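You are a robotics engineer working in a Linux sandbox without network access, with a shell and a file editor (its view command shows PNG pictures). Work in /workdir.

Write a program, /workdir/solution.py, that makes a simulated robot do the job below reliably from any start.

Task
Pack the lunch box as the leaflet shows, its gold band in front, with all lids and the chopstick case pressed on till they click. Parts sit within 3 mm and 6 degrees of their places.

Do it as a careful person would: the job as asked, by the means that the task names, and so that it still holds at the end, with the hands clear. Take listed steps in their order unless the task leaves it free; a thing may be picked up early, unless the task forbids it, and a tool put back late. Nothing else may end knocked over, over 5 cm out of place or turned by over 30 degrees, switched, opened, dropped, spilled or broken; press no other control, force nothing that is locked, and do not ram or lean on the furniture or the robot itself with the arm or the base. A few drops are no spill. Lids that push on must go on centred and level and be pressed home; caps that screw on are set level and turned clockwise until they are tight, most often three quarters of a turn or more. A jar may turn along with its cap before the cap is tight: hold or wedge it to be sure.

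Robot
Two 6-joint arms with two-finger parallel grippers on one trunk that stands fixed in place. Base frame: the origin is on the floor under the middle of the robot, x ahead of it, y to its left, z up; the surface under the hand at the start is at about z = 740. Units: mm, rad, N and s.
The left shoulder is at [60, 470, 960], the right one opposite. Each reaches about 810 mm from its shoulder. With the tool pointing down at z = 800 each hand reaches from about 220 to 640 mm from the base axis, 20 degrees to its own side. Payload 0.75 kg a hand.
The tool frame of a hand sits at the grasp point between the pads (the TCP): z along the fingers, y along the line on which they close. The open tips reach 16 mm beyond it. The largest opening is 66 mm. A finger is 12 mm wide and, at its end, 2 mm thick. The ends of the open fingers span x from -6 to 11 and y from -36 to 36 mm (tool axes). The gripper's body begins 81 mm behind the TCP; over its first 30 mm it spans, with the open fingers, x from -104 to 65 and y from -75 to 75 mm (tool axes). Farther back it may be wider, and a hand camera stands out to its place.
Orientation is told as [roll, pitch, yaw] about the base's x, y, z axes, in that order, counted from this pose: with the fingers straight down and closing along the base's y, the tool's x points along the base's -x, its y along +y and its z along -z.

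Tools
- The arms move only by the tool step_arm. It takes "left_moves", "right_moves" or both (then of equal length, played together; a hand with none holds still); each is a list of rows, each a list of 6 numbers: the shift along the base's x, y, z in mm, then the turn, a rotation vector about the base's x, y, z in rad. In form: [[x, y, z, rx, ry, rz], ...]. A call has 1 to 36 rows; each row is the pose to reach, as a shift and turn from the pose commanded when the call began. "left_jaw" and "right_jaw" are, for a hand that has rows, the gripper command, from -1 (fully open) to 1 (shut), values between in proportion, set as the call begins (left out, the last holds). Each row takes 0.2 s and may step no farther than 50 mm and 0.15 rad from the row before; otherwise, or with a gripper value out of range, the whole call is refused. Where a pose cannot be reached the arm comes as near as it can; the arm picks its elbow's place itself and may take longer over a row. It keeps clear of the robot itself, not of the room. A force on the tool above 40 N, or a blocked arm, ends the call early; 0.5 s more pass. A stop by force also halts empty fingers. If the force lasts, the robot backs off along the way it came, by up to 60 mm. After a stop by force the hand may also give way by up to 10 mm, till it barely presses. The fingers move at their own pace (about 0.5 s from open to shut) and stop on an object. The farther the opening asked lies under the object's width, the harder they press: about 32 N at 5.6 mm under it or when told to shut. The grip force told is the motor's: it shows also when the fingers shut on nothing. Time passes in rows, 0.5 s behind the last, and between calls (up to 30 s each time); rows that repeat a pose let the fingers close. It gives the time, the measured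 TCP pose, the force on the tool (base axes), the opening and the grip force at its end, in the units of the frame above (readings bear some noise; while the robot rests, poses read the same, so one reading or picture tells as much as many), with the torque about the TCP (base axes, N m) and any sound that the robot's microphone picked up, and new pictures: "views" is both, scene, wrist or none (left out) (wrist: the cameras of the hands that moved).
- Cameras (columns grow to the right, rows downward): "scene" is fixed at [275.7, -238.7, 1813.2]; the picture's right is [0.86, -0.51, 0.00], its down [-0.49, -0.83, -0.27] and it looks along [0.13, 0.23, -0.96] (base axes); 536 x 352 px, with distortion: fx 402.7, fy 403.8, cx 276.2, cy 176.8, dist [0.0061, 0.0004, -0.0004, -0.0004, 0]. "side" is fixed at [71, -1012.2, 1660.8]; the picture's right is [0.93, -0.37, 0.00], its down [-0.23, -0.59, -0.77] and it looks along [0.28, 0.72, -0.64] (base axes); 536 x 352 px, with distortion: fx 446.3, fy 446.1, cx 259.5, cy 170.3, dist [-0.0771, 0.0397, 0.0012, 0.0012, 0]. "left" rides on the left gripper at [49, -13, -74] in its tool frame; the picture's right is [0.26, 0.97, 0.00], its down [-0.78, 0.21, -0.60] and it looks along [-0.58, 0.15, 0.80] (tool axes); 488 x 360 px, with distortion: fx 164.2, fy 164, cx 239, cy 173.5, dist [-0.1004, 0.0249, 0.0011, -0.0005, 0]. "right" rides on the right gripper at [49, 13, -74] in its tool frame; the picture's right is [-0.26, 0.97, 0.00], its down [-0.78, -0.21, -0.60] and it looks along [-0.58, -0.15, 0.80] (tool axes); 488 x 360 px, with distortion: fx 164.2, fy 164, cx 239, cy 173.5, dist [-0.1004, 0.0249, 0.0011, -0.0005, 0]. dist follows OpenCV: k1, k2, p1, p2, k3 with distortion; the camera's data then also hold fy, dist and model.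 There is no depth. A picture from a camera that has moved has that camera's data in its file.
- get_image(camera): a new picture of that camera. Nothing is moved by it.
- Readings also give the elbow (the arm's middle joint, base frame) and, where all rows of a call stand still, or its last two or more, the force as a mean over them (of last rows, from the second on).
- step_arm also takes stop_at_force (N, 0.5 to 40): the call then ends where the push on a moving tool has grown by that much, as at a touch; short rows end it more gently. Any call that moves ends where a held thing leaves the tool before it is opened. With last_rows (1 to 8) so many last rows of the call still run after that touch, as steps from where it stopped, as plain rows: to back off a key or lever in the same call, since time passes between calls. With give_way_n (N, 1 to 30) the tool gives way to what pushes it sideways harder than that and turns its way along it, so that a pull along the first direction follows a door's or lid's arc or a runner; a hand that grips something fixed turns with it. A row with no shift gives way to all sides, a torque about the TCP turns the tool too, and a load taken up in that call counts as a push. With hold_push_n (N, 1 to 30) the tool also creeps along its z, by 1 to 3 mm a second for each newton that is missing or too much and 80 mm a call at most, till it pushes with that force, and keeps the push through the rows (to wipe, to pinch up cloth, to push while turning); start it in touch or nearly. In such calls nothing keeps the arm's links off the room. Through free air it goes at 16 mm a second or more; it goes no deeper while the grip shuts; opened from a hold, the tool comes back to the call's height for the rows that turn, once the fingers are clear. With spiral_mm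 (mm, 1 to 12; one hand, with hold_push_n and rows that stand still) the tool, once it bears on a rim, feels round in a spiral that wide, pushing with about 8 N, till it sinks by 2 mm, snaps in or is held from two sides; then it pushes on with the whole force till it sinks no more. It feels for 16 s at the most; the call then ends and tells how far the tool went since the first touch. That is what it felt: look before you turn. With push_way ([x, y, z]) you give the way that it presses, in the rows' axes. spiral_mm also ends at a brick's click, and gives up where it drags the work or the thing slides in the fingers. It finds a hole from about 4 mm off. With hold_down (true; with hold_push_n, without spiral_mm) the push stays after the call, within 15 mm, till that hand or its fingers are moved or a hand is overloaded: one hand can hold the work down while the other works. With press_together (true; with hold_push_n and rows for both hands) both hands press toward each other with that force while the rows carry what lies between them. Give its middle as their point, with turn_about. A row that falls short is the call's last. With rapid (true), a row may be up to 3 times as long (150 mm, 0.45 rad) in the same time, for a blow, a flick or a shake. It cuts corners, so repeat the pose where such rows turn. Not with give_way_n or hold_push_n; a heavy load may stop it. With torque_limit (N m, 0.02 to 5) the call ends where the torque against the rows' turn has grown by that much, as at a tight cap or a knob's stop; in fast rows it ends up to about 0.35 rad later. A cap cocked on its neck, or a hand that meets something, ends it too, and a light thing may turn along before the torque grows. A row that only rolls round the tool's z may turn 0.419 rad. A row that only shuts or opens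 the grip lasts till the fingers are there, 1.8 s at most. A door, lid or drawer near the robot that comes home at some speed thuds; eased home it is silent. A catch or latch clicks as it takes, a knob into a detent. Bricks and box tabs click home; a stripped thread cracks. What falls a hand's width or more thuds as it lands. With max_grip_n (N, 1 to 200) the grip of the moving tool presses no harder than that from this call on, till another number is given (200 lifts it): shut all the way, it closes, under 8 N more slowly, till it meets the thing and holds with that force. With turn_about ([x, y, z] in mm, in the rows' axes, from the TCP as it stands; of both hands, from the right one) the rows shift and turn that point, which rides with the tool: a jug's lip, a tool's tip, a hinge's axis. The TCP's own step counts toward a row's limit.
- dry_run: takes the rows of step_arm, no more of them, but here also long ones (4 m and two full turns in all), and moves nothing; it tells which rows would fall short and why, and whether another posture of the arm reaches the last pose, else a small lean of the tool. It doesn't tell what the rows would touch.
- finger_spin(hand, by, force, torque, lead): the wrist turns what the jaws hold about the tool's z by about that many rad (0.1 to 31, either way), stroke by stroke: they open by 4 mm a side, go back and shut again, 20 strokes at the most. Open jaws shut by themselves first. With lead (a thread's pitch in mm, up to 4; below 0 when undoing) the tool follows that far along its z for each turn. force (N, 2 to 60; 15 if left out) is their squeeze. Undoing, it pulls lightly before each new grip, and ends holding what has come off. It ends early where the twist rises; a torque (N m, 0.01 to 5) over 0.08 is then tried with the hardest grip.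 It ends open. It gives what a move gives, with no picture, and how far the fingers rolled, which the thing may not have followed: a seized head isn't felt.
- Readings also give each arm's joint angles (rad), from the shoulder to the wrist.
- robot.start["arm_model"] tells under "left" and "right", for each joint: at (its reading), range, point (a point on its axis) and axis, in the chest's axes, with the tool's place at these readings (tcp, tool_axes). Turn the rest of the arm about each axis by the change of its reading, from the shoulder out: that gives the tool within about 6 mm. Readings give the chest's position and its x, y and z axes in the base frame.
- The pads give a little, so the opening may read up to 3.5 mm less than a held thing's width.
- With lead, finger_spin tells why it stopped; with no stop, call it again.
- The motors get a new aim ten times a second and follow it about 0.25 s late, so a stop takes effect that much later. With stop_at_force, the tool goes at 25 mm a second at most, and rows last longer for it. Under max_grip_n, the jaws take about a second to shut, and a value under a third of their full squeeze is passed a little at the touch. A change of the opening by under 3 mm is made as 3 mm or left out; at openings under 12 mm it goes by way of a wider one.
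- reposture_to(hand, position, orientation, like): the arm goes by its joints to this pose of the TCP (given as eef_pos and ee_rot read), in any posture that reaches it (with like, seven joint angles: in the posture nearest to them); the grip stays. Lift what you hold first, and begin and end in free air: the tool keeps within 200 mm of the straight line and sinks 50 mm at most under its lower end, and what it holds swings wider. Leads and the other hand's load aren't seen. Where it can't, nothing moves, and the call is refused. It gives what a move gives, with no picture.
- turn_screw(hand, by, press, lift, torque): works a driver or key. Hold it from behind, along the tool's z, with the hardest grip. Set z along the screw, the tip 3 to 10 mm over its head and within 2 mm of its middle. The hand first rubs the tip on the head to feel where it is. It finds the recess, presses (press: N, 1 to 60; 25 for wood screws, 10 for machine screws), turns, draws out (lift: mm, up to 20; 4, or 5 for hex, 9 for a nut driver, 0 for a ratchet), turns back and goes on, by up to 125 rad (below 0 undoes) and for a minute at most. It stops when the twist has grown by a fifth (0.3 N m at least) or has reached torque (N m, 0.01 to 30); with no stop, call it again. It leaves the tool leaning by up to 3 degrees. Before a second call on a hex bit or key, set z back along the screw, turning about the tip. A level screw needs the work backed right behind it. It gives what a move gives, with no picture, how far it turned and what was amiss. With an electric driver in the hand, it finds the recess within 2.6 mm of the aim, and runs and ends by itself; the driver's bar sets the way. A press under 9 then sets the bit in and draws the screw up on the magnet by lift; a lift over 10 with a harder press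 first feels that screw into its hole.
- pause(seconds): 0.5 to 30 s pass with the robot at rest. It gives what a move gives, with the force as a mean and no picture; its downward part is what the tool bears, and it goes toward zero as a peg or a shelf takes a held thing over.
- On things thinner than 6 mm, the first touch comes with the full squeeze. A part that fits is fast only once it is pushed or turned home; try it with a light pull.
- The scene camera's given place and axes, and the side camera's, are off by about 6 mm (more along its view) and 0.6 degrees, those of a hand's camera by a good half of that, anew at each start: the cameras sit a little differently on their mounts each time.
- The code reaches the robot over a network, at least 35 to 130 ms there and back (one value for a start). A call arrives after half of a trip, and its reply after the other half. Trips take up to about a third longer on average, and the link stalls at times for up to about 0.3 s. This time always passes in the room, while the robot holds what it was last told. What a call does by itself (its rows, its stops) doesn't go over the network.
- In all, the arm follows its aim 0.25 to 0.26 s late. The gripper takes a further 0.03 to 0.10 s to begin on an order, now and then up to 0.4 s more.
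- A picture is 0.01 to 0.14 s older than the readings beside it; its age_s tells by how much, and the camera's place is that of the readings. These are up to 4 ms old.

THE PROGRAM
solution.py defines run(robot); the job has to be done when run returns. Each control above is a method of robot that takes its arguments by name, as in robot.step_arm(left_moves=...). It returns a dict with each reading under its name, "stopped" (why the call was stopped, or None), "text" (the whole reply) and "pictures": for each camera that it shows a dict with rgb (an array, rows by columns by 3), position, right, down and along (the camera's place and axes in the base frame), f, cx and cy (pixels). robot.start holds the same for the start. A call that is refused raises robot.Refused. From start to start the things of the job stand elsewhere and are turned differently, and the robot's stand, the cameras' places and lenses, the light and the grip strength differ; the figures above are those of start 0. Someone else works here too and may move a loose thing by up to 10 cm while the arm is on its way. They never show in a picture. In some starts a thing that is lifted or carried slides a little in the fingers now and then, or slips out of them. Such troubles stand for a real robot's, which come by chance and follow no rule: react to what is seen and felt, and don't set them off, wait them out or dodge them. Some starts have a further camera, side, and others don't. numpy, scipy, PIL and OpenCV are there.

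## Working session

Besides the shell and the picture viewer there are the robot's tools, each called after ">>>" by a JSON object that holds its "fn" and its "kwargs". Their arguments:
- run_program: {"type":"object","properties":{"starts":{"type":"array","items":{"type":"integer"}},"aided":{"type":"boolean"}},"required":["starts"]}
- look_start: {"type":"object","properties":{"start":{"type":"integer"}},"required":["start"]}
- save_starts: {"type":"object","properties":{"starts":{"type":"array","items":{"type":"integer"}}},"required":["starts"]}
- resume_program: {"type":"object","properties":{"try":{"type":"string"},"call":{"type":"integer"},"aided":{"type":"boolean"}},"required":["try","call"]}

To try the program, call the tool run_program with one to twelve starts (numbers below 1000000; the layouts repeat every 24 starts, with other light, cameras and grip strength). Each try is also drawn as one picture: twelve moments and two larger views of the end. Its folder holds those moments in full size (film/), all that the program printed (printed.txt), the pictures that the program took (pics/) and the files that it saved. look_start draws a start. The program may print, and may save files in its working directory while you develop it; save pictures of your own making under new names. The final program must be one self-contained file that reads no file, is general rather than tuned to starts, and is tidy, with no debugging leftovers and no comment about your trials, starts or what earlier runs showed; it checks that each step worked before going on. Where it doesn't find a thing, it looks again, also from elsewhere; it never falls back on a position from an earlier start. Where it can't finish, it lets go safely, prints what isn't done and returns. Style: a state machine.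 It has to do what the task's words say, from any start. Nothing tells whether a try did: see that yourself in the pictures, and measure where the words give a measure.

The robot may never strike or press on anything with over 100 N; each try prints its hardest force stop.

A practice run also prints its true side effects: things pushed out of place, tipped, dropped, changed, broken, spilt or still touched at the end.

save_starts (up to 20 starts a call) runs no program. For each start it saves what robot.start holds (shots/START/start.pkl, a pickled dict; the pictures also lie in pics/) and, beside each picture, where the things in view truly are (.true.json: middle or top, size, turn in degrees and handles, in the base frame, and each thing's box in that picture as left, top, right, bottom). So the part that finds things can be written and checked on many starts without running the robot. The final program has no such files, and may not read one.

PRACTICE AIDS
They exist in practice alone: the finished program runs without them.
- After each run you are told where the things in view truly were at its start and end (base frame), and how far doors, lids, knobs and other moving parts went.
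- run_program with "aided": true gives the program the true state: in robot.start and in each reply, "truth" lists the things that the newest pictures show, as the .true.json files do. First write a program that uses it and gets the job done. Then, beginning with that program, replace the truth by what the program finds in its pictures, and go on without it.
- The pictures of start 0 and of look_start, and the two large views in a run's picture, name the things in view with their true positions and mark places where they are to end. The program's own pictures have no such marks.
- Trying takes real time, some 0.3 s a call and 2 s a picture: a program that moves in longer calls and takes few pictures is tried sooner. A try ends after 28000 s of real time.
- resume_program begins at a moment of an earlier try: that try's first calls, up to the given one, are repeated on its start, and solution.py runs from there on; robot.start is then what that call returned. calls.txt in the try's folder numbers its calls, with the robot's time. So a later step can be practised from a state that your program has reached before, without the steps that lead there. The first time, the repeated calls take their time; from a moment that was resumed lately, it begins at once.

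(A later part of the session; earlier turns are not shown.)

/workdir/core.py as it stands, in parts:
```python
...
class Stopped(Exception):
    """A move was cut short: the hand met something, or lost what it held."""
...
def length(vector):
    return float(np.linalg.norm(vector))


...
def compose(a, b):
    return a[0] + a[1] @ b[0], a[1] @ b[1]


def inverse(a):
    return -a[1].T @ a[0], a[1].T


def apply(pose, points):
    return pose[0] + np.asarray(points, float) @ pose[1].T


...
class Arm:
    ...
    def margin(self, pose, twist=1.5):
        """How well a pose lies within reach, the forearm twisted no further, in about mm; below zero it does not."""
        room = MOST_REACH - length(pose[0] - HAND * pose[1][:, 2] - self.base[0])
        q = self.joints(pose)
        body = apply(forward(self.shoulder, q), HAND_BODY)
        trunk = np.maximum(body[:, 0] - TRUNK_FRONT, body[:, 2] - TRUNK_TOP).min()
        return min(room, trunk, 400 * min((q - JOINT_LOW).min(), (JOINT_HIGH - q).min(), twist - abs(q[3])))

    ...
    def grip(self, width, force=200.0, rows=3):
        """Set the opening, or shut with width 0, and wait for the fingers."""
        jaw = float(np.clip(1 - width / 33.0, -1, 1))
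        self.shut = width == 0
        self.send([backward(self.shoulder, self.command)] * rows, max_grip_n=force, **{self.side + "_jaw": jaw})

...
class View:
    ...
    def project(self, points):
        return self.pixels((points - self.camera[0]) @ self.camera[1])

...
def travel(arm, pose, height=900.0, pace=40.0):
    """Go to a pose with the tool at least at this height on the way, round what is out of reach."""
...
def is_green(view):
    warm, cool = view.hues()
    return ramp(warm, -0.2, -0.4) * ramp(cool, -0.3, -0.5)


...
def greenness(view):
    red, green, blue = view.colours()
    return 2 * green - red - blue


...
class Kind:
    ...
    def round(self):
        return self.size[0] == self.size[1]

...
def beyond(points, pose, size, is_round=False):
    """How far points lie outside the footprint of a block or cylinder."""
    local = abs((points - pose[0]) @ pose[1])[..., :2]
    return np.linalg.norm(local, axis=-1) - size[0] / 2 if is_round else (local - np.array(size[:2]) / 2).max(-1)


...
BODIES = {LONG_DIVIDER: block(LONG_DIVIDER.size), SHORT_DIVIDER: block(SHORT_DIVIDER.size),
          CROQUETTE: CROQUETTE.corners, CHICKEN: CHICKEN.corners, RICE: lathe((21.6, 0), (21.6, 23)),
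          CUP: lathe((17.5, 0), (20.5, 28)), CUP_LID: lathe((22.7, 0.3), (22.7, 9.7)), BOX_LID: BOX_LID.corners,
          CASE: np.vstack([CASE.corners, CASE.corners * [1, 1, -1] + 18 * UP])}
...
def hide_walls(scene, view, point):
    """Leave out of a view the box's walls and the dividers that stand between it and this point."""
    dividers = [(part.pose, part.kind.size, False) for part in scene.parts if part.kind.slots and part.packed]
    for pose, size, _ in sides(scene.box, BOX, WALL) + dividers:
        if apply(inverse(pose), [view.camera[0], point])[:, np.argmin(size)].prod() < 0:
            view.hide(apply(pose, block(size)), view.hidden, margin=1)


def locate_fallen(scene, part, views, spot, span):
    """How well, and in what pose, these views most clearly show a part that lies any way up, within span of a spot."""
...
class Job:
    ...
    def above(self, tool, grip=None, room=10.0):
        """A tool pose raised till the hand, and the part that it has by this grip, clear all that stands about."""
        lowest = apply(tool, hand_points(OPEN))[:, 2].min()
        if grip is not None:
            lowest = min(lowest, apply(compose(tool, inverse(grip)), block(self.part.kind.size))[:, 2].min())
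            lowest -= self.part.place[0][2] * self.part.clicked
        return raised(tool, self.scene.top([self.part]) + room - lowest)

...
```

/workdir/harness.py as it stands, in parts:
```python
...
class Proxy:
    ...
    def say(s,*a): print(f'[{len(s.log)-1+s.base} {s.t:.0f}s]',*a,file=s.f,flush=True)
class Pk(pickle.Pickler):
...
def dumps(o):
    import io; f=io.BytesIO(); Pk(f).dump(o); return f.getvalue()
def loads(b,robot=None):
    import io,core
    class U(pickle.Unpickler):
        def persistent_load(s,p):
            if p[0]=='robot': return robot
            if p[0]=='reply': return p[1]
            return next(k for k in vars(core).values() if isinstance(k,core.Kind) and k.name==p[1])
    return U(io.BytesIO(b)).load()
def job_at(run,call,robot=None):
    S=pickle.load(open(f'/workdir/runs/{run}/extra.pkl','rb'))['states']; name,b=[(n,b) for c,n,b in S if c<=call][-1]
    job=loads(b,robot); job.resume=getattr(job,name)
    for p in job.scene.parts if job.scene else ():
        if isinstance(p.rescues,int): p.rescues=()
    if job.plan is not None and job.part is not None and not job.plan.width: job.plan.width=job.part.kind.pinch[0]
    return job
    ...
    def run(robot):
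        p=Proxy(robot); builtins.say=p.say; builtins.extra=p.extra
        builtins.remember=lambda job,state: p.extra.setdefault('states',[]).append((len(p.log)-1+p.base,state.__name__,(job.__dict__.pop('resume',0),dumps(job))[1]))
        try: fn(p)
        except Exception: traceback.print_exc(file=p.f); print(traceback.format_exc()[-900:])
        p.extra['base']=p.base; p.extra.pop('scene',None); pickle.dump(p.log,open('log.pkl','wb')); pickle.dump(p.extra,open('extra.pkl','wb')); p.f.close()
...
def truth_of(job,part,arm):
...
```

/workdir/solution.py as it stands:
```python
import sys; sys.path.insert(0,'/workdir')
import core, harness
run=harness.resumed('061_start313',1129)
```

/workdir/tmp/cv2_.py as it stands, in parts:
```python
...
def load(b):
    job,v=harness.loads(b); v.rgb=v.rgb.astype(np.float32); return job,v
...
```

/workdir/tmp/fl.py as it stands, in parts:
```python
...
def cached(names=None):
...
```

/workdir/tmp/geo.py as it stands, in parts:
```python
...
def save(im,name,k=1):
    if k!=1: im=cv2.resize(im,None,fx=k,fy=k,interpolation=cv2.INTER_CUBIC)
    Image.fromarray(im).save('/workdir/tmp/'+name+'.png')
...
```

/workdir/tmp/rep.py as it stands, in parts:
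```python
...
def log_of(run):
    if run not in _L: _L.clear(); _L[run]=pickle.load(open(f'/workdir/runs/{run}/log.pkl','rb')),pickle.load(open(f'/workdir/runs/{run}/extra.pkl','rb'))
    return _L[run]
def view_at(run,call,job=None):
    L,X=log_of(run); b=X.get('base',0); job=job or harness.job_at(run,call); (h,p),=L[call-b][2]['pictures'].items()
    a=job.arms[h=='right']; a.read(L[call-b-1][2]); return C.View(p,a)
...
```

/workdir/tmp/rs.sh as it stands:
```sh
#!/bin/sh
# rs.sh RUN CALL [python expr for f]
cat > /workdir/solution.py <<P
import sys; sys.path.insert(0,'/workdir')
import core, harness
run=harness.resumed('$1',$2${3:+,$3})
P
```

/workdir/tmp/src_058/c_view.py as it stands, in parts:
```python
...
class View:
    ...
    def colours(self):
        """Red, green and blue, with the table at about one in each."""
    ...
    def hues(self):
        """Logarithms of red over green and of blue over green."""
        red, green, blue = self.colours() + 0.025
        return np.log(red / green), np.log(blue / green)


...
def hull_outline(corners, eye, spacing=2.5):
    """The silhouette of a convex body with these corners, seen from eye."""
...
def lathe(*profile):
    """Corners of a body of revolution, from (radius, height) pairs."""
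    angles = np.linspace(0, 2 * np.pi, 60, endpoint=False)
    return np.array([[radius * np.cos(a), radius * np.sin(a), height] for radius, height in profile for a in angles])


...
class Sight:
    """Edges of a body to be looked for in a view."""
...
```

```bash
cd /workdir; grep -v "skin \|nudge\|level\|groove\|sink\|  fits\|box right\|box left\|short" runs/062_start313/dbg.txt | cut -c1-150 | head -90
```

```text
[1129 0s] STATE search_fallen cup lid
[1147 2042s] fallen? 0.85 (array([ 575.4, -347.3,  750.9]), array([ 0., -0.,  1.]))
[1165 2070s] FALLEN cup lid 0.65 (array([ 573. , -349.8,  750.6]), 0)
[1168 2076s] part cup lid right [-0.3 -0.1 -1.1 -0. ] 1.0 59
[1168 2076s] plan right 2.4 [0. 0. 7.] 0.0 True
[1168 2076s] STATE next_step cup lid
[1168 2076s] STATE approach cup lid
[1168 2076s] plan right 2.4 [0. 0. 7.] 0.0 True
[1171 2080s] part cup lid right [-0.1 -0.5 -0.3 -0. ] 0.98 45
[1171 2080s] part cup lid right [ 0.9  0.3 -0.1  0. ] 1.0 31
[1174 2084s] part cup lid right [-0.3  1.  -0.3  0. ] 0.97 38
[1174 2084s] STATE take cup lid
[1177 2087s] part cup lid right [-0.3  0.4 -0.7 -0. ] 0.9 35
[1182 2098s] gripped 46.7 4.5 [-0.9  0.4  0.4  0.1  0.  -0.2]
[1184 2102s] STATE carry cup lid
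[1184 2102s] dip 1.7
[1188 2109s] held [-0.9 -0.4 -0.8  0.  -0.   0. ] (1.0, 25) 46.7
[1188 2109s] part kimchi cup right [-2.4 -1.  -0.3  0. ] 0.86 37
[1192 2116s] held [ 0.4  0.1 -0.1  0.  -0.  -0. ] (0.92, 23) 46.7
[1192 2116s] part kimchi cup right [-0.4 -1.4 -0.   0. ] 0.0 0
[1195 2123s] over [-0.2  0.5 -0.8  0.1  0.3 -0.1]
[1195 2123s] STATE cap cup lid
[1201 2130s] down [-0.6  0.3  2.5  0.2 -0.4 -0.2] 2.8
[1204 2133s] STATE release cup lid
[1208 2140s] STATE press cup lid
[1210 2141s] part cup lid right [-0.1  0.7  0.2  0. ] 1.0 37
[1219 2154s] contact [-0.7  0.1  0.9] 7.5
[1232 2168s] KEY heard snap
[1232 2168s] pressed [-0.5  0.1 -0.9] 20.0
[1235 2174s] STATE inspect cup lid
[1240 2181s] part cup lid right [1.  0.9 0.3 0. ] 1.0 38
[1240 2181s] part cup lid right [ 0.6 -0.6  0.   0. ] 1.0 41
[1240 2181s] spots cup lid [-1.6  0.8] [-1.1  1.4]
[1240 2181s] PLACED cup lid [-1.4  1.1  0. ] 0.0 True is 1.8 mm and 0 degrees off its place
[1240 2181s] STATE next_step cup lid
[1240 2181s] STATE approach cup lid
[1240 2181s] plan right 1.2 [0. 0. 7.] 0.0 True
[1243 2188s] part cup lid right [-0.4  0.4  0.3  0. ] 1.0 38
[1243 2188s] STATE take cup lid
[1246 2191s] part cup lid right [-1.2  0.3  0.4  0. ] 1.0 38
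[1252 2202s] gripped 46.5 8.3 [-0.2 -1.  -1.6 -0.8 -0.5 -0.3]
[1252 2202s] STATE shift cup lid
[1252 2202s] STATE ease_in cup lid
[1254 2204s] down [-0.  -0.   0.2 -1.4 -0.1 -0.4] 2.6
[1258 2210s] STATE inspect cup lid
[1263 2218s] part cup lid right [ 1.2 -0.2  0.2 -0. ] 1.0 39
[1263 2218s] part cup lid right [ 0.4 -0.9  0.1 -0. ] 1.0 39
[1263 2218s] spots cup lid [-0.5 -0.4] [0.3 0. ]
[1263 2218s] PLACED cup lid [-0.1 -0.2  0. ] 0.4 True None
[1263 2218s] STATE next_step cup lid
[1263 2218s] STATE approach cup lid
[1263 2218s] plan right 2.7 [0. 0. 7.] 0.0 True
[1266 2223s] part cup lid right [-1.8 -1.9 -0.2  0. ] 0.97 39
[1269 2227s] part cup lid right [-0.   0.9 -0.4  0. ] 1.0 38
[1269 2227s] STATE take cup lid
[1272 2230s] part cup lid right [ 0.   0.  -0.6 -0. ] 0.89 33
[1278 2242s] gripped 46.7 6.8 [ 0.1  1.1  0.5  0.1 -0.   0. ]
[1280 2246s] STATE carry cup lid
[1280 2246s] dip 0.5
[1284 2254s] held [-0.3 -0.4 -0.4 -0.   0.   0. ] (0.91, 20) 46.7
[1284 2254s] part kimchi cup right [-0.3  1.4 -0.3  0. ] 0.95 39
[1288 2261s] held [0. 0. 0. 0. 0. 0.] (0.8, 8) 46.7
[1288 2261s] part kimchi cup right [-0.2 -1.1 -0.  -0. ] 0.6 6
[1291 2267s] over [-0.2 -0.7  0.3 -0.1  0.   0.2]
[1291 2267s] STATE cap cup lid
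[1302 2280s] down [-0.1 -0.4  3.4 -0.5  0.1  0.5] 3.5
[1304 2282s] STATE release cup lid
[1308 2288s] STATE press cup lid
[1310 2290s] part cup lid right [ 0.2 -0.9  0.2  0. ] 0.97 32
[1319 2302s] contact [ 0.8 -0.2  0.4] 8.3
[1328 2312s] KEY heard snap
[1328 2312s] pressed [-0.1 -0.4 -1.2] 16.9
[1331 2318s] STATE inspect cup lid
[1336 2325s] part cup lid right [ 0.5  2.  -0.  -0. ] 1.0 34
[1336 2325s] spots cup lid [-1.   0.8]
[1336 2325s] PLACED cup lid [-1.   0.8  0. ] 0.3 True None
[1336 2325s] STATE next_step cup lid
[1336 2325s] STATE review box lid
[1346 2344s] part long divider right [-2.   1.   0.1  0.1] 0.93 167
[1346 2344s] part croquette right [ 0.9 -3.  -0.   0. ] 0.85 45
[1346 2344s] part croquette right [ 0.2 -0.2  0.   0. ] 0.98 48
[1346 2344s] part chicken bite right [-0.7  0.6 -0.   0. ] 0.75 41
[1346 2344s] part chicken bite right [ 0.1  0.1 -0.  -0. ] 0.69 38
[1346 2344s] part rice roll right [ 0.3 -0.   0.2  0. ] 1.0 51
[1346 2344s] part rice roll right [-0.2  0.5  0.3  0. ] 1.0 50
[1346 2344s] part cup lid right [ 0.3 -0.3  0.  -0. ] 0.94 34
[1346 2344s] part cup lid right [ 0.2  0.1  0.  -0. ] 1.0 33
[1346 2344s] part long divider left [-0.5  0.3  0.1 -0. ] 0.89 161
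[1346 2344s] part croquette left [ 0.1  0.2 -0.   0. ] 1.0 56
[1346 2344s] part croquette left [ 0.3 -0.5 -0.1 -0. ] 1.0 56
```

```bash
cd /workdir; cat >> harness.py <<'EOF'

def lids(n,kinds=('cup lid',),span=45.0):
    "practice only: open the hand over the box, n times, to try the recovery there"
    def f(job):
        import core as C
        rng=np.random.default_rng(); old=C.Job.carry; left=[n]
        def carry(self):
            part,plan,arm=self.part,self.plan,self.plan.arm
            if part.kind.name not in kinds or plan.base is part or not plan.final or part.clicked: return old(self)
            if not left[0]: say('DRILL OVER'); return None
            left[0]-=1
            hover=self.above(C.compose(self.goal,plan.grip),plan.grip,rng.uniform(7,45))
            for _ in range(50):
                g=(hover[0]+np.r_[rng.uniform(-span,span,2),0]*rng.choice([.3,1]),hover[1])
                if arm.margin(g)>3 and C.beyond(g[0],self.scene.box,C.BOX)<-10: break
            C.travel(arm,g)
            arm.grip(C.OPEN); self.robot.pause(seconds=2)
            t=truth_of(self,part,arm)
            say('DROP',part.kind.name,t and (C.apply(C.inverse(self.scene.box),np.array(t['centre'])),t['tilt']))
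            self.stops=0; part.tries=0; part.rescues=(); part.overlooked=0
            raise C.Stopped('dropped')
        C.Job.carry=carry; C.Job.run(job)
    return f
EOF
for r in 312 315 316 318; do awk '/STATE approach cup lid/{l=$0} /STATE cap/{print FILENAME,l; exit}' runs/059_start$r/dbg.txt; done
```

```text
runs/059_start312/dbg.txt [900 1486s] STATE approach cup lid
runs/059_start315/dbg.txt [827 1405s] STATE approach cup lid
runs/059_start316/dbg.txt [772 1289s] STATE approach cup lid
runs/059_start318/dbg.txt [939 1568s] STATE approach cup lid
```

```bash
cd /workdir; sh tmp/rs.sh 059_start316 772 "harness.lids(8)"
```

```text
(no output)
```

>>> {"fn": "resume_program", "kwargs": {"try": "059_start316", "call": 772, "aided": true}}

```text
start 316: the program ran to its end; ended at 4564 s after 2137 calls; force stops 0; side effects: none; picture: runs/063_start316/film.png
truly, at the start (base frame, mm): lunch box middle [497.0, -27.0, 767.0], turned -84.0 degrees; long divider middle [623.0, 255.0, 767.0], turned -94.0 degrees; short divider middle [575.0, 258.0, 767.0], turned -94.0 degrees; small croquette middle [346.0, 319.0, 757.0], turned -87.0 degrees; small croquette middle [426.0, 323.0, 757.0], turned -87.0 degrees; chicken bite middle [350.0, 250.0, 760.0], turned -87.0 degrees; chicken bite middle [430.0, 254.0, 760.0], turned -87.0 degrees; rice roll slice middle [354.0, 183.0, 755.0], turned -87.0 degrees; rice roll slice middle [434.0, 187.0, 755.0], turned -87.0 degrees; kimchi cup middle [320.0, 85.0, 754.0], turned -48.0 degrees; kimchi cup middle [298.0, -277.0, 754.0], turned 59.0 degrees; cup lid middle [317.0, -51.0, 745.0], turned 74.0 degrees; cup lid middle [315.0, -195.0, 745.0], turned -100.0 degrees; lunch box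 lid middle [514.0, -308.0, 757.0], turned -97.0 degrees; chopstick case middle [370.0, -336.0, 749.0], turned -86.0 degrees; steel food tray middle [390.0, 253.0, 745.0], turned -87.0 degrees
truly, at the end (base frame, mm): lunch box middle [280.0, 12.0, 767.0], turned -98.0 degrees; long divider middle [280.0, 6.0, 789.0], turned -81.0 degrees; short divider middle [280.0, 6.0, 789.0], turned -4.0 degrees; small croquette middle [328.0, 35.0, 757.0], turned -99.0 degrees; small croquette middle [336.0, 85.0, 757.0], turned -99.0 degrees; chicken bite middle [316.0, -74.0, 760.0], turned -97.0 degrees; chicken bite middle [321.0, -25.0, 760.0], turned -97.0 degrees; rice roll slice middle [249.0, 99.0, 755.0], turned -99.0 degrees; rice roll slice middle [244.0, 47.0, 755.0], turned -99.0 degrees; kimchi cup middle [230.0, -16.0, 762.0], turned -20.0 degrees; kimchi cup middle [228.0, -65.0, 758.0], turned 142.0 degrees; cup lid middle [256.0, -27.0, 766.0], turned -146.0 degrees; cup lid middle [315.0, -195.0, 745.0], turned -100.0 degrees; lunch box lid middle [514.0, -308.0, 757.0], turned -97.0 degrees; chopstick case middle [370.0, -336.0, 749.0], turned -86.0 degrees; steel food tray middle [390.0, 253.0, 745.0], turned -87.0 degrees
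truly, parts that move: pizza box left lid wing turns from 90 (shut) to 0 (open) degrees: 0 at the start, 0 to 0 on the way, 0 at the end; pizza box lid flap turns from 90 (shut) to 0 (open) degrees: 0 at the start, 0 to 0 on the way, 0 at the end; pizza box right lid wing turns from 90 (shut) to 0 (open) degrees: 0 at the start, 0 to 0 on the way, 0 at the end
Giving up: no hand can take the cup lid as it lies.
Not done: the cup lid is not packed.
Not done: the cup lid is not packed.
Not done: the box lid is not packed.
Not done: the chopstick case is not packed.
```

```bash
cd /workdir; grep "DROP\|FALLEN\|plan \|gripped\|FAILED\|DRILL\|STOPPED\|Error" runs/063_start316/dbg.txt | cut -c1-130 | head -90
```

```text
[772 0s] plan right 2.4 [0. 0. 7.] 0.0 True
[786 1311s] gripped 46.8 7.9 [-0.9  1.1 -0.2  0.3  0.1 -0.3]
[793 1322s] DROP cup lid (array([ 58.5, -32.9,  37. ]), 0)
[837 1390s] FALLEN cup lid 0.59 (array([297. , -49.6, 775.5]), 10)
[875 1449s] FALLEN cup lid 0.62 (array([296.6, -49.5, 775.5]), 8)
[875 1449s] plan right 1.9 [ 0.3 -0.3 11. ] 4.0 False
[892 1480s] gripped 41.9 5.3 [-1.1  0.7 -0.1 -0.  -0.3  0.1]
[962 1587s] FALLEN cup lid 0.62 (array([297.2, -53.1, 775.2]), 8)
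[962 1587s] plan right 3.1 [ 0.1  0.1 11. ] 1.0 False
[978 1614s] gripped 46.5 4.5 [-2.8 -0.6 -2.4 -0.8  0.2 -0.5]
[979 1615s] STOPPED stopped in row 4 (right hand): the held thing left the tool; the commanded pose is now the measured one
[1023 1682s] FALLEN cup lid 0.6 (array([296. , -56.8, 775.3]), 7)
[1023 1682s] plan right 3.4 [-0.5 -0.5 11. ] 6.0 False
[1038 1706s] gripped 45.0 4.8 [-0.2  0.6 -0.3 -0.   0.   0.2]
[1039 1708s] STOPPED stopped in row 4 (right hand): the held thing left the tool; the commanded pose is now the measured one
[1083 1774s] FALLEN cup lid 0.57 (array([296. , -58. , 775.2]), 7)
[1121 1832s] FALLEN cup lid 0.57 (array([296. , -57.9, 775. ]), 5)
[1195 1938s] FALLEN cup lid 0.56 (array([295.9, -58.2, 775.3]), 8)
[1231 1989s] plan right 4.0 [-0.  -0.5 11. ] 5.0 False
[1248 2014s] gripped 46.2 8.8 [-0.8 -0.4 -2.5 -0.2 -0.2 -0. ]
[1304 2099s] FALLEN cup lid 0.82 (array([ 453.3, -330.8,  750.2]), 0)
[1307 2105s] plan right 2.4 [0. 0. 7.] 0.0 True
[1307 2105s] plan right 2.4 [0. 0. 7.] 0.0 True
[1322 2125s] gripped 46.5 5.0 [-0.2  0.4 -1.3 -0.4 -0.3 -0.2]
[1329 2138s] DROP cup lid (array([ 10.5, -45.7,  50. ]), 35)
[1373 2205s] FALLEN cup lid 0.58 (array([282.8,   2.5, 788.5]), 37)
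[1411 2263s] FALLEN cup lid 0.58 (array([282.8,   2.5, 788.4]), 38)
[1485 2367s] FALLEN cup lid 0.61 (array([282.8,   2.4, 789.2]), 38)
[1485 2367s] plan right 4.4 [-1.8  0.  10.7] 18.0 False
[1504 2403s] gripped 43.7 6.1 [ 0.   1.1 -0.6  0.5 -0.2  0.2]
[1505 2405s] STOPPED stopped in row 3 (right hand): the held thing left the tool; the commanded pose is now the measured one
[1549 2471s] FALLEN cup lid 0.59 (array([281.3,   2.7, 788.7]), 37)
[1587 2529s] FALLEN cup lid 0.56 (array([281.4,   2.9, 788.5]), 38)
[1661 2634s] FALLEN cup lid 0.59 (array([281.3,   3. , 788. ]), 37)
[1697 2686s] plan right 5.7 [ 1.   0.6 10.9] 12.0 False
[1719 2724s] gripped 0.0 0.3 [-1.3  4.5  3.1  2.   0.2  0.6]
[1760 2787s] FALLEN cup lid 0.57 (array([283.9,   1.3, 787.9]), 37)
[1798 2845s] FALLEN cup lid 0.58 (array([284. ,   1.4, 788.1]), 37)
[1872 2950s] FALLEN cup lid 0.61 (array([283.9,   1.4, 787.7]), 37)
[1872 2950s] plan right 6.4 [ 0.   1.7 10.8] 16.0 False
[1892 2984s] gripped 35.3 4.8 [-3.4  1.3 -0.6  0.3  0.9  0.7]
[1962 3092s] FALLEN cup lid 0.59 (array([284.4,   2.1, 787.9]), 36)
[2054 3224s] plan right 6.4 [-0.1  0.  11. ] 1.0 False
[2080 3263s] gripped 46.8 5.9 [-0.4  1.  -2.4 -0.7 -0.1 -0.2]
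[2136 3350s] FALLEN cup lid 0.87 (array([ 446.1, -386.8,  750.3]), 0)
[2139 3356s] plan right 2.4 [0. 0. 7.] 0.0 True
[2139 3356s] plan right 2.4 [0. 0. 7.] 0.0 True
[2154 3376s] gripped 46.5 5.8 [-1.2  0.6 -0.8 -0.2  0.3 -0.2]
[2161 3388s] DROP cup lid (array([ 41.7, -41.5,  37. ]), 0)
[2205 3456s] FALLEN cup lid 0.59 (array([287.5, -30.6, 775.8]), 6)
[2243 3515s] FALLEN cup lid 0.58 (array([287.7, -30.5, 775.9]), 5)
[2317 3620s] FALLEN cup lid 0.58 (array([287.6, -30.5, 776.2]), 5)
[2353 3672s] plan right 1.3 [-0.2 -0.1  7.5] 6.0 False
[2371 3705s] gripped 0.0 12.3 [ 4.2 -0.8  3.  -0.3 -1.7 -0.8]
[2410 3761s] FALLEN cup lid 0.67 (array([302.2, -28.3, 761.1]), 52)
[2410 3761s] plan right 13.1 [-3.  -0.8 10.1] 31.0 False
[2461 3845s] FALLEN cup lid 0.68 (array([302.2, -28.2, 760.8]), 51)
[2461 3845s] plan right 15.3 [-0.7 -1.2 10.8] 13.0 False
[2517 3932s] FALLEN cup lid 0.71 (array([301.6, -28.4, 760.8]), 51)
[2517 3932s] plan right 16.3 [-1.4  2.5 10.3] 29.0 False
[2544 3976s] gripped 36.0 5.5 [ 2.  -1.9 -3.4  1.5  4.7 -2.5]
[2545 3978s] STOPPED stopped in row 7 (right hand): the held thing left the tool; the commanded pose is now the measured one
[2589 4045s] FALLEN cup lid 0.67 (array([285.9, -28.3, 761.6]), 52)
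[2589 4045s] plan right 15.4 [-2.1 -0.6 10.6] 22.0 False
[2650 4139s] FALLEN cup lid 0.7 (array([286.1, -28. , 761.3]), 52)
[2650 4139s] plan right 18.0 [-1.3 -2.2 10.5] 25.0 False
[2707 4229s] FALLEN cup lid 0.68 (array([286. , -27.8, 761.4]), 52)
[2707 4229s] plan right 19.4 [-3.   0.8 10.1] 31.0 False
[2761 4317s] FALLEN cup lid 0.69 (array([286. , -27.7, 761. ]), 51)
[2761 4317s] plan right 20.5 [-2.7  0.7 10.3] 28.0 False
[2787 4361s] gripped 32.9 5.4 [ 3.4 -4.4 -0.6  0.4  5.5 -2.3]
[2790 4367s] STOPPED stopped in row 4 (right hand): the held thing left the tool; the commanded pose is now the measured one
[2837 4439s] FALLEN cup lid 0.76 (array([265.6, -30.3, 761.1]), 50)
[2837 4439s] plan right 18.1 [-2.8  0.  10.3] 28.0 False
[2907 4552s] FALLEN cup lid 0.62 (array([250.4, -25.2, 762.8]), 56)
[2907 4552s] FAILED no hand can take the cup lid as it lies
```

```bash
cd /workdir; ls -la runs/063_start316; df -h /workdir /tmp | cat; awk '/^\[793/,/^\[979/' runs/063_start316/dbg.txt | cut -c1-150
```

```text
total 316312
drwxr-xr-x   4 agent agent      4096 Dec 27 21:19 .
drwxr-xr-x 145 agent agent      4096 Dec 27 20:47 ..
-rw-r--r--   1 agent agent     63813 Jan  1  1970 calls.txt
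-rw-r--r--   1 agent agent     39419 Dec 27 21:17 dbg.txt
-rw-r--r--   1 agent agent  16103785 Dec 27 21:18 extra.pkl
drwxr-xr-x   2 agent agent      4096 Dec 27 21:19 film
-rw-r--r--   1 agent agent   1389786 Jan  1  1970 film.png
-rw-r--r--   1 agent agent 306230722 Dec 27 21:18 log.pkl
drwxr-xr-x   2 agent agent     36864 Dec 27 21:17 pics
-rw-r--r--   1 agent agent       207 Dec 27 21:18 printed.txt
-rw-r--r--   1 agent agent       119 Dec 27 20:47 solution.py
Filesystem      Size  Used Avail Use% Mounted on
/dev/vda        252G   21G   61G  26% /
/dev/vda        252G   21G   61G  26% /
[793 1322s] DROP cup lid (array([ 58.5, -32.9,  37. ]), 0)
[793 1322s] STATE recover cup lid
[800 1336s] box left [-0.8 -1.3  0.3 -0.3] 0.98 91 33.1
[800 1336s] STATE search_part cup lid
[800 1336s] STATE search_fallen cup lid
[819 1364s]   level 0.15 0.54
[819 1364s]   groove 0.005036695
[819 1364s] fallen? 0.54 (array([297. , -50.1, 774.1]), array([-0. ,  0.2,  1. ]))
[837 1390s] box right [0.3 1.3 0.5 0.3] 0.97 99 40.8
[837 1390s]   level 0.11 0.59
[837 1390s]   groove 0.007954172
[837 1390s] FALLEN cup lid 0.59 (array([297. , -49.6, 775.5]), 10)
[856 1418s]   level 0.18 0.54
[856 1418s]   groove 0.06692212
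[856 1418s] fallen? 0.54 (array([299.4, -49.1, 787.2]), array([-0.3, -0.1, -0.9]))
[875 1449s] box right [-0.   0.3  0.5 -0. ] 0.97 99 37.8
[875 1449s]   level 0.11 0.62
[875 1449s]   groove 0.007866337
[875 1449s] FALLEN cup lid 0.62 (array([296.6, -49.5, 775.5]), 8)
[875 1449s]   short False 322.6473074090649 0.09953446747948114
[875 1449s] plan right 1.9 [ 0.3 -0.3 11. ] 4.0 False
[875 1449s] STATE pick_up cup lid
[879 1459s]   refit [ 0.1  0.3 -2.   1.4  0.3 -0.1] 0.67 38
[882 1463s]   sink 4.0 [-0.5 -0.6 -3.9] [0.3, 1.1, 4.2] 65.7
[883 1464s]   sink 8.0 [-0.5 -0.3 -7.9] [0.5, 1.1, 3.1] 65.7
[884 1465s]   sink 12.0 [ -0.8  -0.5 -12.2] [1.0, -0.2, 3.7] 65.7
[884 1465s]   nudge [-1.  -1.  -0.3] 7.8 3.7
[885 1466s]   nudge [-1.2 -0.7 -0.3] 7.4 3.0
[886 1467s]   nudge [-0.6  0.3 -0.1] 6.0 2.2
[887 1468s]   sink 1.5 [-0.9 -0.3 -3.1] [1.9, 0.6, 2.1] 65.7
[888 1469s]   sink 3.0 [-0.7 -0.3 -4.1] [1.1, 2.0, 2.0] 65.7
[889 1470s]   sink 4.5 [-0.8 -0.6 -4.7] [1.3, 1.3, 3.6] 65.7
[890 1471s]   sink 6.0 [-0.9 -0.4 -5.8] [0.8, 1.2, 3.5] 65.7
[891 1472s]   sink 7.5 [-1.1 -0.4 -7.7] [0.8, 1.1, 3.4] 65.7
[892 1480s] gripped 41.9 5.3 [-1.1  0.7 -0.1 -0.  -0.3  0.1]
[894 1483s] STATE carry cup lid
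[894 1483s] dip -0.0
[898 1491s] STATE recover cup lid
[905 1504s] box left [-0.3 -1.8  0.2 -0.2] 0.95 89 32.0
[905 1504s] STATE search_part cup lid
[905 1504s] STATE search_fallen cup lid
[924 1531s]   level 0.0 0.0
[924 1531s]   groove 0.019575097
[924 1531s] fallen? 0.0 (array([ 534. , -245.2,  751. ]), array([0., 0., 1.]))
[943 1558s]   level 0.04 0.5
[943 1558s]   groove 0.07527323
[943 1558s] fallen? 0.5 (array([299.1, -49.6, 790. ]), array([-0.4, -0.3, -0.9]))
[962 1587s] box right [0.3 1.5 0.4 0. ] 0.97 99 36.9
[962 1587s]   level 0.12 0.62
[962 1587s]   groove 0.0067799166
[962 1587s] FALLEN cup lid 0.62 (array([297.2, -53.1, 775.2]), 8)
[962 1587s]   short False 366.30162763120757 0.30659390294456834
[962 1587s] plan right 3.1 [ 0.1  0.1 11. ] 1.0 False
[962 1587s] STATE pick_up cup lid
[966 1598s]   refit [-0.7  0.3 -1.1  0.6 -0.2 -0. ] 0.67 39
[969 1602s]   sink 4.0 [-0.5  0.2 -4.1] [0.3, -0.3, 3.0] 66.0
[970 1603s]   sink 8.0 [-1.3 -0.5 -8.1] [0.6, 1.0, 3.3] 66.0
[971 1604s]   sink 12.0 [ -1.   -0.6 -11.4] [0.7, 1.0, 3.6] 66.0
[971 1604s]   nudge [-0.8 -0.5  0.2] 8.4 3.6
[972 1605s]   sink 1.5 [-2.  -0.1 -3.2] [-1.9, -3.9, 1.9] 66.0
[973 1606s]   sink 3.0 [-2.2 -0.4 -4.2] [-1.7, -2.9, 2.5] 66.0
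[974 1607s]   sink 4.5 [-2.2 -0.2 -4.6] [0.2, -0.6, 3.2] 66.0
[975 1608s]   sink 6.0 [-2.3 -0.2 -6.2] [-0.3, -1.9, 4.7] 66.0
[976 1609s]   sink 7.5 [-2.2  0.2 -7.4] [0.1, -1.1, 3.0] 66.0
[977 1610s]   sink 9.0 [-2.4  0.1 -9.2] [-0.1, 0.0, 3.5] 66.0
[978 1614s] gripped 46.5 4.5 [-2.8 -0.6 -2.4 -0.8  0.2 -0.5]
[979 1615s] STOPPED stopped in row 4 (right hand): the held thing left the tool; the commanded pose is now the measured one
```

```bash
cd /workdir/tmp; cat fl.py | head -40; cat > t7.py <<'EOF'
from rep import *
run='063_start316'
L,X=log_of(run); b=X['base']
def case(first,last):
    job=harness.job_at(run,first); calls=[c for c in range(first,last+1) if L[c-b][0]=='get_image' and L[c-b][1]['camera']!='scene'][-6:]
    V=[view_at(run,c,job) for c in calls]
    T=[t for c in calls for t in L[c-b][2]['truth'] if t['name']=='cup lid' and C.beyond(np.array(t['centre']),job.scene.box,C.BOX)<0]
    return job,V,T[0]
cases=[case(*a) for a in ((801,837),(1337,1373),(2169,2205),(2374,2410))]
pickle.dump([(harness.dumps((j,V)),t) for j,V,t in cases],open('lidcases.pkl','wb'))
rows=[]
for job,V,t in cases:
    print(t); c=np.array(t['centre']); row=[]
    for v in V:
        u=v.project(c).round().astype(int); im=np.pad(v.rgb,((60,60),(60,60),(0,0)))[u[1]+10:u[1]+110,u[0]+10:u[0]+110]
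        row.append(cv2.resize(255*(im/255)**.8,None,fx=2.4,fy=2.4,interpolation=cv2.INTER_CUBIC).clip(0,255).astype(np.uint8))
    rows.append(np.hstack(row))
save(np.vstack(rows),'a')
EOF
python t7.py
```

```text
from rep import *
def falls(run):
    L,X=log_of(run)
    for F in X['falls']:
        job=harness.loads(F['job']); yield F,job,[view_at(run,c,job) for c in F['calls']]
def crop(v,c,r=45,k=2,pts=()):
    im=draw(v,pts,k,mask=False); u=(v.project(np.array(c,float)[None])[0]*k).astype(int); R=r*k
    im=cv2.copyMakeBorder(im,R,R,R,R,cv2.BORDER_CONSTANT); u=np.clip(u,0,[488*k,360*k])
    return im[u[1]:u[1]+2*R,u[0]:u[0]+2*R].copy()
if __name__=='__main__':
    rows=[]; sel=[int(a) for a in sys.argv[2:]]
    for F,job,V in falls(sys.argv[1]):
        if sel and F['i'] not in sel: continue
        r=np.hstack([crop(v,F['truth']['centre'],40,2) for v in V]); cv2.putText(r,f"{F['i']} t{F['truth']['tilt']}",(2,14),0,.5,(255,255,0)); rows.append(r)
    save(np.vstack(rows),'a')
def cached(names=None):
    import glob
    for f in sorted(glob.glob('/workdir/tmp/falls/*.pkl')):
        for n,(F,P) in enumerate(pickle.load(open(f,'rb'))):
            job=harness.loads(F['job']); part=job.scene.parts[F['i']]
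            if names and not any(part.kind.name.startswith(x) for x in names) or F['truth']['centre'][2]<700: continue
            V=[]
            for r,pics in P:
                (h,p),=pics.items(); a=job.arms[h=='right']; a.read(r); V.append(C.View(p,a))
            F['id']=f[19:22]+'/'+f[28:-4]+'.'+str(n)
            yield F,job,part,V
{'name': 'cup lid', 'centre': [297.0, -49.0, 777.0], 'size': [47.0, 47.0, 10.0], 'yaw': 74.0, 'tilt': 0, 'foot_top_z': [772.0, 782.0]}
{'name': 'cup lid', 'centre': [284.0, -1.0, 790.0], 'size': [47.0, 47.0, 10.0], 'yaw': 84.0, 'tilt': 35, 'foot_top_z': [771.0, 808.0]}
{'name': 'cup lid', 'centre': [289.0, -31.0, 777.0], 'size': [47.0, 47.0, 10.0], 'yaw': -171.0, 'tilt': 0, 'foot_top_z': [772.0, 782.0]}
{'name': 'cup lid', 'centre': [307.0, -31.0, 766.0], 'size': [47.0, 47.0, 10.0], 'yaw': -148.0, 'tilt': 51, 'foot_top_z': [737.0, 795.0]}
```

View /workdir/tmp/a.png

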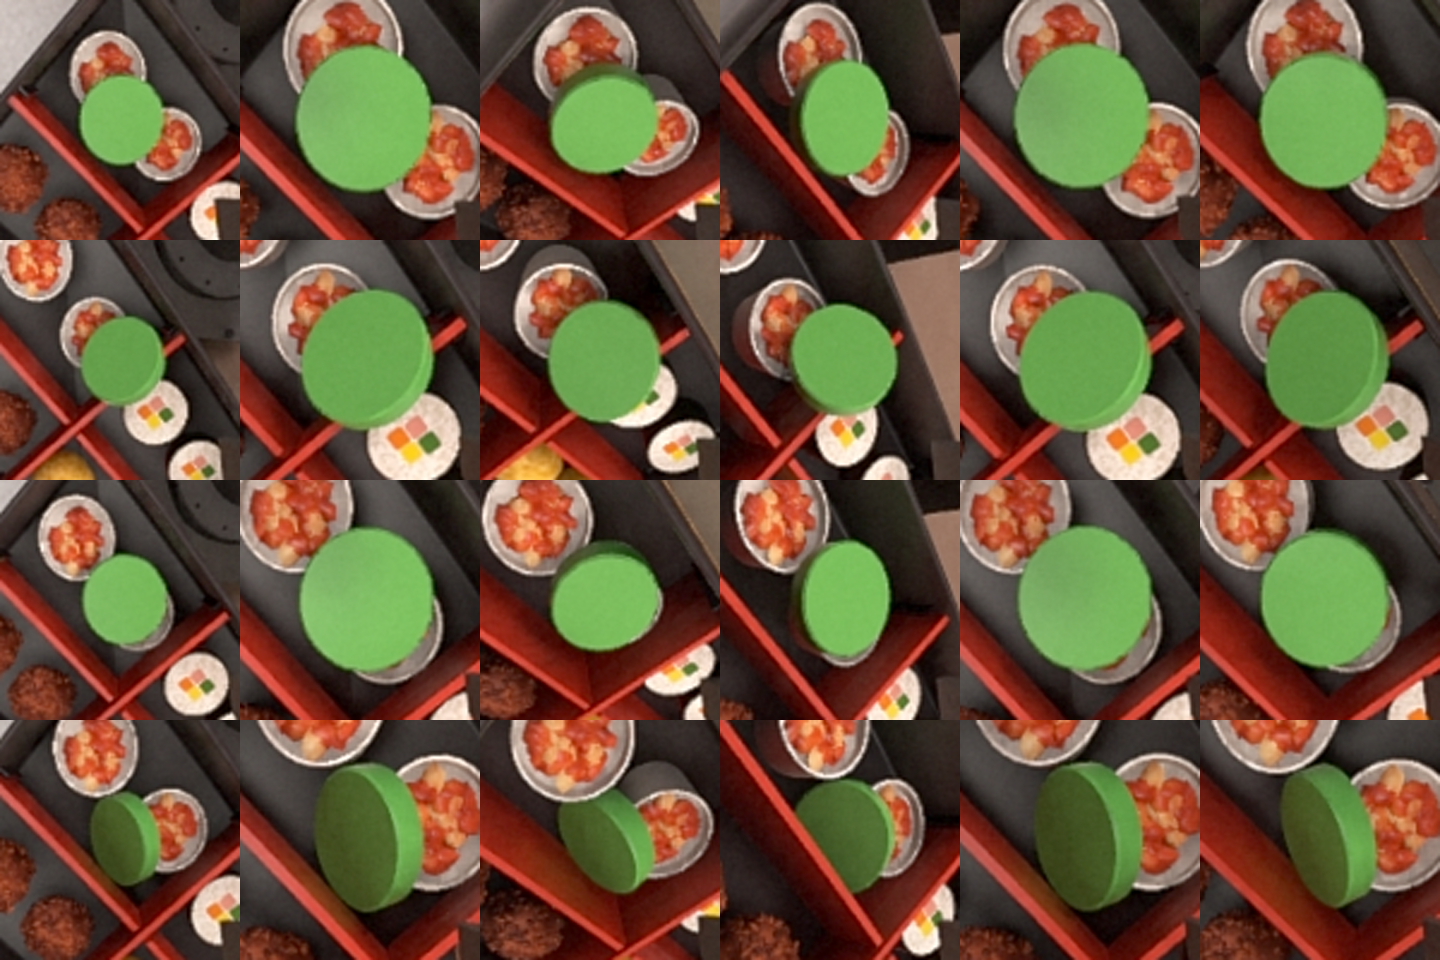

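```bash
cd /workdir/tmp; grep -n "^def fit_outline" -A62 ../src/c_view.py; cat > t8.py <<'EOF'
from rep import *
import fl
out=pickle.load(open('lidcases.pkl','rb'))[:4]
for run,spans in (('060_start313',((1086,1102),)),('061_start313',((1086,1102),(1149,1165),(1381,1397)))):
    L,X=log_of(run); b=X['base']
    for first,last in spans:
        job=harness.job_at(run,first); calls=[c for c in range(first,last+1) if L[c-b][0]=='get_image' and L[c-b][1]['camera']!='scene'][-6:]
        V=[view_at(run,c,job) for c in calls]
        T=[t for c in calls for t in L[c-b][2]['truth'] if t['name']=='cup lid' and C.beyond(np.array(t['centre']),job.scene.box,C.BOX)<0]
        out.append((harness.dumps((job,V)),T[0]))
for F,job,part,V in fl.cached(['cup lid']):
    job.part=part; out.append((harness.dumps((job,V)),F['truth']))
pickle.dump(out,open('lidcases2.pkl','wb')); print(len(out))
EOF
python t8.py
```

```text
184:def fit_outline(sights, pose, spread, reaches=(8, 4, 2.5), least=0.08, roughness=0.4, pivot=(0, 0, 0)):
185-    """Move a body's pose till its outline lies on the edges in these sights.
186-
187-    spread is how far the given pose may be off at the pivot, along and about its own axes.  reaches are the
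188-    widths searched, in pixels; roughness is how far true edges stray.
189-    """
190-    axes = np.kron(np.eye(2), pose[1])
191-    axes[3:, :3] = np.cross(pose[1], pivot)
192-    guess, prior = pose, axes / np.square(spread) @ axes.T
193-    information, errors, shown = np.zeros((6, 6)), np.zeros(0), 0
194-    for reach in reaches:
195-        edges = [sight.find(pose, reach, least) for sight in sights]
196-        shown = sum(edge[4] for edge in edges)
197-
198-        def misses(trial):
199-            return np.concatenate([((view.project(apply(trial, points)) - targets) * normals).sum(1)
200-                                   for view, points, normals, targets, _ in edges])
201-        errors = misses(pose)
202-        slope = np.array([(misses(nudged(pose, 1e-4 * e)) - errors) / 1e-4 for e in np.eye(6)]).T
203-        for width in np.geomspace(reach, max(roughness, reach / 6), 6):
204-            weights = 1 / (1 + (errors / (2 * width)) ** 2) ** 2 / (2 * max(roughness, width / 3)) ** 2
205-            information = slope.T @ (slope * weights[:, None])
206-            pull = slope.T @ (weights * errors) + prior @ difference(pose, guess)
207-            pose = nudged(pose, -np.linalg.solve(information + prior, pull))
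208-            errors = misses(pose)
209-    count = int((abs(errors) < 2 * roughness).sum())
210-    return Fit(pose, information, count / max(shown, 1), count)
211-
212-
213-def finger_outline(width):
214-    edges, outward = [], []
215-    for side in (1, -1):
216-        corners = (FINGER_OUTLINE + [0, width / 2, 0]) * [1, side, 1]
217-        edges += zip(corners[:-1], corners[1:])
218-        outward += [[-1, -side, 0], [0, -side, 1], [1, side, 1]]
219-    return polyline(edges, outward, spacing=2.5)
220-
221-
222-def fit_mount(views):
223-    """How the camera sits on the hand, from the open fingers against the brightest of many backgrounds."""
224-    view = views[0]
225-    image = np.percentile([v.darkness() for v in views], 15, axis=0).astype(np.float32)
226-    sight = Sight(view, image, lambda eye: finger_outline(view.width), hidden=np.zeros_like(image))
227-    shifts = itertools.product((0.0, 7.0, -7.0), repeat=3)
228-    guesses = [compose(view.tool, (np.array(shift), np.eye(3))) for shift in shifts]
229-    fit = max((fit_outline([sight], guess, [6] * 3 + [0.003] * 3, (20, 12, 6, 3, 2), least=0.04, roughness=0.25)
230-               for guess in guesses), key=lambda fit: fit.count)
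231-    if fit.support < 0.6:
232-        raise Failed("the fingers are not seen by their camera")
233-    return compose(inverse(fit.pose), view.camera)
234-
235-
236-def grid_points(low, high, cell, height):
237-    """Points of a level grid: rows along x, columns along y."""
238-    x, y = np.meshgrid(np.arange(low[0], high[0], cell), np.arange(low[1], high[1], cell), indexing="ij")
239-    return np.stack([x, y, np.full_like(x, height, float)], -1)
240-
241-
242-def mosaic(views, feature, points, steepest=0.95):
243-    """A feature's mean at these points over the views that show them from steeply enough above, and where any does."""
244-    total, weights = np.zeros(points.shape[:2], np.float32), np.zeros(points.shape[:2], np.float32)
245-    for view in views:
246-        pixels = view.project(points).astype(np.float32)
18
```

```bash
cd /workdir/tmp; sed -n 146,183p ../src/c_view.py; cat > t9.py <<'EOF'
from rep import *
import time
builtins.extra={}
old=C.body_sights; R=C.ramp
def rim(radius,height):
    way=1 if height else -1
    return lambda eye: C.hull_outline(C.lathe((radius,height)),eye)[:None if way*(eye[2]-height)>22 else 0]
def sil(eye): return C.hull_outline(C.BODIES[C.CUP_LID],eye,2.5)
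def dim(v):
    warm,cool=(cv2.GaussianBlur(h,(0,0),0.5) for h in v.hues()); return R(warm,0.15,-0.15)*R(cool,-0.2,-0.45)
def dim2(v):
    r,g,b=v.colours(); return R(2*g-r-b,0.02,0.12)*R(v.hues()[0],0.1,-0.1)
variants={'old':old,
 'ends':lambda k,v:[C.Sight(v,C.is_green(v),sil)]+[C.Sight(v,C.greenness(v),rim(23.2,h)) for h in (0,10)],
 'dim':lambda k,v:[C.Sight(v,dim(v),sil)],
 'dim2':lambda k,v:[C.Sight(v,dim2(v),sil)],
 'dim2ends':lambda k,v:[C.Sight(v,dim2(v),sil)]+[C.Sight(v,C.greenness(v),rim(23.2,h)) for h in (0,10)],
}
if __name__=='__main__':
  cases=pickle.load(open('lidcases2.pkl','rb'))
  for n,(b,t) in enumerate(cases):
    line=f"{n:2d} t{t['tilt']:3d} z{t['centre'][2]:.0f}"
    for name,f in variants.items():
        if sys.argv[1:] and name not in sys.argv[1:]: continue
        job,V=harness.loads(b); c=np.array(t['centre']); C.body_sights=f
        if C.beyond(c,job.scene.box,C.BOX)<0:
            for v in V: C.hide_walls(job.scene,v,c)
        w,p=C.locate_fallen(job.scene,job.part,V,c[:2]+[3,-2],68.)
        e=C.apply(p,[0,0,5])-c
        line+=f" | {name} {w:.2f} {C.length(e[:2]):.1f} {e[2]:+.1f} {np.degrees(np.arccos(np.clip(p[1][2,2],-1,1)))-t['tilt']:+4.0f}"
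    print(line,flush=True)
EOF
time python t9.py
```

```text
    information: np.ndarray     # about a step of the pose
    support: float              # share of the outline in view that lies on an edge
    count: int                  # points that do


@dataclass
class Sight:
    """Edges of a body to be looked for in a view."""
    view: View
    image: np.ndarray           # falls across them on the way out of the body
    outline: callable           # the eye's place -> their points, in the body's axes
    hidden: np.ndarray = None   # where not to look, if not just behind the fingers
    sense: str = "falls"        # what the image does on them: "falls", "peaks", or "steps" either way

    def find(self, pose, reach, least):
        """For each point of the outline, the nearby place where the image shows such an edge most clearly."""
        view, outline = self.view, self.outline(apply(inverse(pose), self.view.camera[0]))
        points = apply(pose, outline[:, 0])
        pixels = view.project(points)
        along = view.project(points + 0.5 * outline[:, 1] @ pose[1].T) - pixels
        normals = along[:, ::-1] * [1, -1] / (np.linalg.norm(along, axis=1, keepdims=True) + 1e-9)
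        out = view.project(points + 0.5 * outline[:, 2] @ pose[1].T) - pixels
        normals *= np.sign((out * normals).sum(1))[:, None]
        steps = np.arange(-reach - 1, reach + 1.01, 0.5)
        probes = pixels[:, None] + steps[:, None] * normals[:, None]
        profile, shown = sample(self.image, probes), view.shows(probes, self.hidden)
        fall = profile[:, :-2] - profile[:, 2:]
        fall = {"falls": fall, "peaks": profile[:, 1:-1], "steps": abs(fall)}[self.sense]
        fall = fall * (shown[:, :-2] & shown[:, 2:])
        best = np.clip((fall * (1 - 0.4 * abs(steps[1:-1]) / reach)).argmax(1), 1, fall.shape[1] - 2)
        before, peak, after = (fall[np.arange(len(best)), best + k] for k in (-1, 0, 1))
        bend = np.minimum(before - 2 * peak + after, -1e-6)
        shift = steps[1:-1][best] + np.clip(0.25 * (before - after) / bend, -0.5, 0.5)
        found = (peak > least) & (before > 0) & (after > 0)
        targets = pixels + shift[:, None] * normals
        return view, outline[found, 0], normals[found], targets[found], int(shown[:, len(steps) // 2].sum())


 0 t  0 z777 | old 0.59 0.2 +3.5  +10 | ends 0.72 0.4 +1.0   +2 | dim 0.50 0.8 +3.3   +3 | dim2 0.44 0.8 +3.7   +1 | dim2ends 0.65 0.5 +1.5   +3
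 1 t 35 z790 | old 0.60 1.5 +3.1   +3 | ends 0.66 1.7 +0.4   -5 | dim 0.49 1.4 +4.5   -1 | dim2 0.46 2.3 +5.8   -8 | dim2ends 0.59 2.4 +1.5  -11
 2 t  0 z777 | old 0.59 1.7 +3.8   +6 | ends 0.67 1.5 +1.3   +2 | dim 0.42 1.6 +5.6   +8 | dim2 0.40 3.3 +2.9   +9 | dim2ends 0.52 1.5 +1.3   +4
 3 t 51 z766 | old 0.67 1.6 -1.8   +1 | ends 0.58 1.5 +0.4   -1 | dim 0.61 1.6 +0.9   -3 | dim2 0.59 2.0 +0.7   -4 | dim2ends 0.51 1.4 +1.1   -2
 4 t 25 z772 | old 0.81 5.4 +0.3   +1 | ends 0.77 4.9 +0.8   -2 | dim 0.72 5.0 +1.7   -4 | dim2 0.59 4.8 +2.0   -4 | dim2ends 0.72 4.8 +1.6   -4
 5 t 13 z775 | old 0.66 5.4 +1.4   -1 | ends 0.79 5.5 +0.8   -2 | dim 0.51 5.3 +2.1   -5 | dim2 0.42 3.9 +2.9   -6 | dim2ends 0.51 5.7 -1.3  -13
 6 t111 z767 | old 0.61 4.4 +2.6   +3 | ends 0.52 4.6 +3.3   +2 | dim 0.65 5.6 +2.9   +5 | dim2 0.65 5.3 +3.3   +5 | dim2ends 0.46 5.1 +4.4   +4
 7 t112 z767 | old 0.66 4.5 +1.3   +2 | ends 0.56 4.6 +2.1   +1 | dim 0.67 5.5 +2.2   +4 | dim2 0.67 5.0 +2.7   +4 | dim2ends 0.48 5.0 +3.4   +3
 8 t 20 z753 | old 0.93 5.2 -0.1   +2 | ends 0.96 5.1 -1.0   -1 | dim 0.91 5.1 -0.4   +0 | dim2 0.40 8.1 +4.8   -4 | dim2ends 0.45 5.5 -7.3  -20
 9 t121 z766 | old 0.72 5.1 +0.9   +1 | ends 0.60 5.5 +1.8   +0 | dim 0.55 5.4 +2.5   +3 | dim2 0.58 5.3 +3.0   +6 | dim2ends 0.48 7.9 -0.3  -79
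10 t180 z745 | old 0.87 4.7 +0.6   -0 | ends 0.92 4.7 +0.9   -0 | dim 0.89 4.6 +1.1   -0 | dim2 0.45 2.3 +5.5  -15 | dim2ends 0.48 4.5 +0.6   -0
11 t  0 z756 | old 0.87 3.6 +0.1   +0 | ends 0.91 3.6 -0.3   +0 | dim 0.91 3.6 +0.3   +0 | dim2 0.46 0.8 +3.9  +15 | dim2ends 0.49 3.6 -0.6   +0
12 t180 z749 | old 0.64 3.3 +3.0   -3 | ends 0.77 3.1 +1.2   -0 | dim 0.63 3.1 +7.9  -16 | dim2 0.43 4.4 +13.9  -27 | dim2ends 0.47 3.0 +1.3   -0
13 t  0 z745 | old 0.89 3.3 +0.5   +0 | ends 0.93 3.3 +0.2   +0 | dim 0.93 3.3 +0.9   +0 | dim2 0.44 3.3 +5.4  +15 | dim2ends 0.51 3.3 -0.1   +0
14 t  0 z745 | old 0.84 7.0 +1.0   +0 | ends 0.89 6.9 +0.9   +0 | dim 0.87 6.7 +2.5   +2 | dim2 0.47 4.5 +5.2  +14 | dim2ends 0.51 6.8 +0.4   +0
15 t123 z766 | old 0.66 5.2 +0.5   +1 | ends 0.69 5.8 +1.0   +1 | dim 0.58 5.2 +2.2   +4 | dim2 0.60 5.3 +2.6   +5 | dim2ends 0.64 5.7 +2.3   +3
16 t  0 z745 | old 0.62 7.2 +0.0   +0 | ends 0.79 6.8 -0.3   +0 | dim 0.75 6.9 +0.5   +0 | dim2 0.48 3.8 +6.4  +18 | dim2ends 0.52 6.4 -0.3   +0
17 t  0 z745 | old 0.77 7.8 +0.1   +0 | ends 0.88 7.6 -0.2   +0 | dim 0.89 7.6 +0.7   +0 | dim2 0.46 5.7 +5.7  +16 | dim2ends 0.54 7.4 -0.3   +0
real	5m5.747s
user	5m4.252s
sys	0m0.242s
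```

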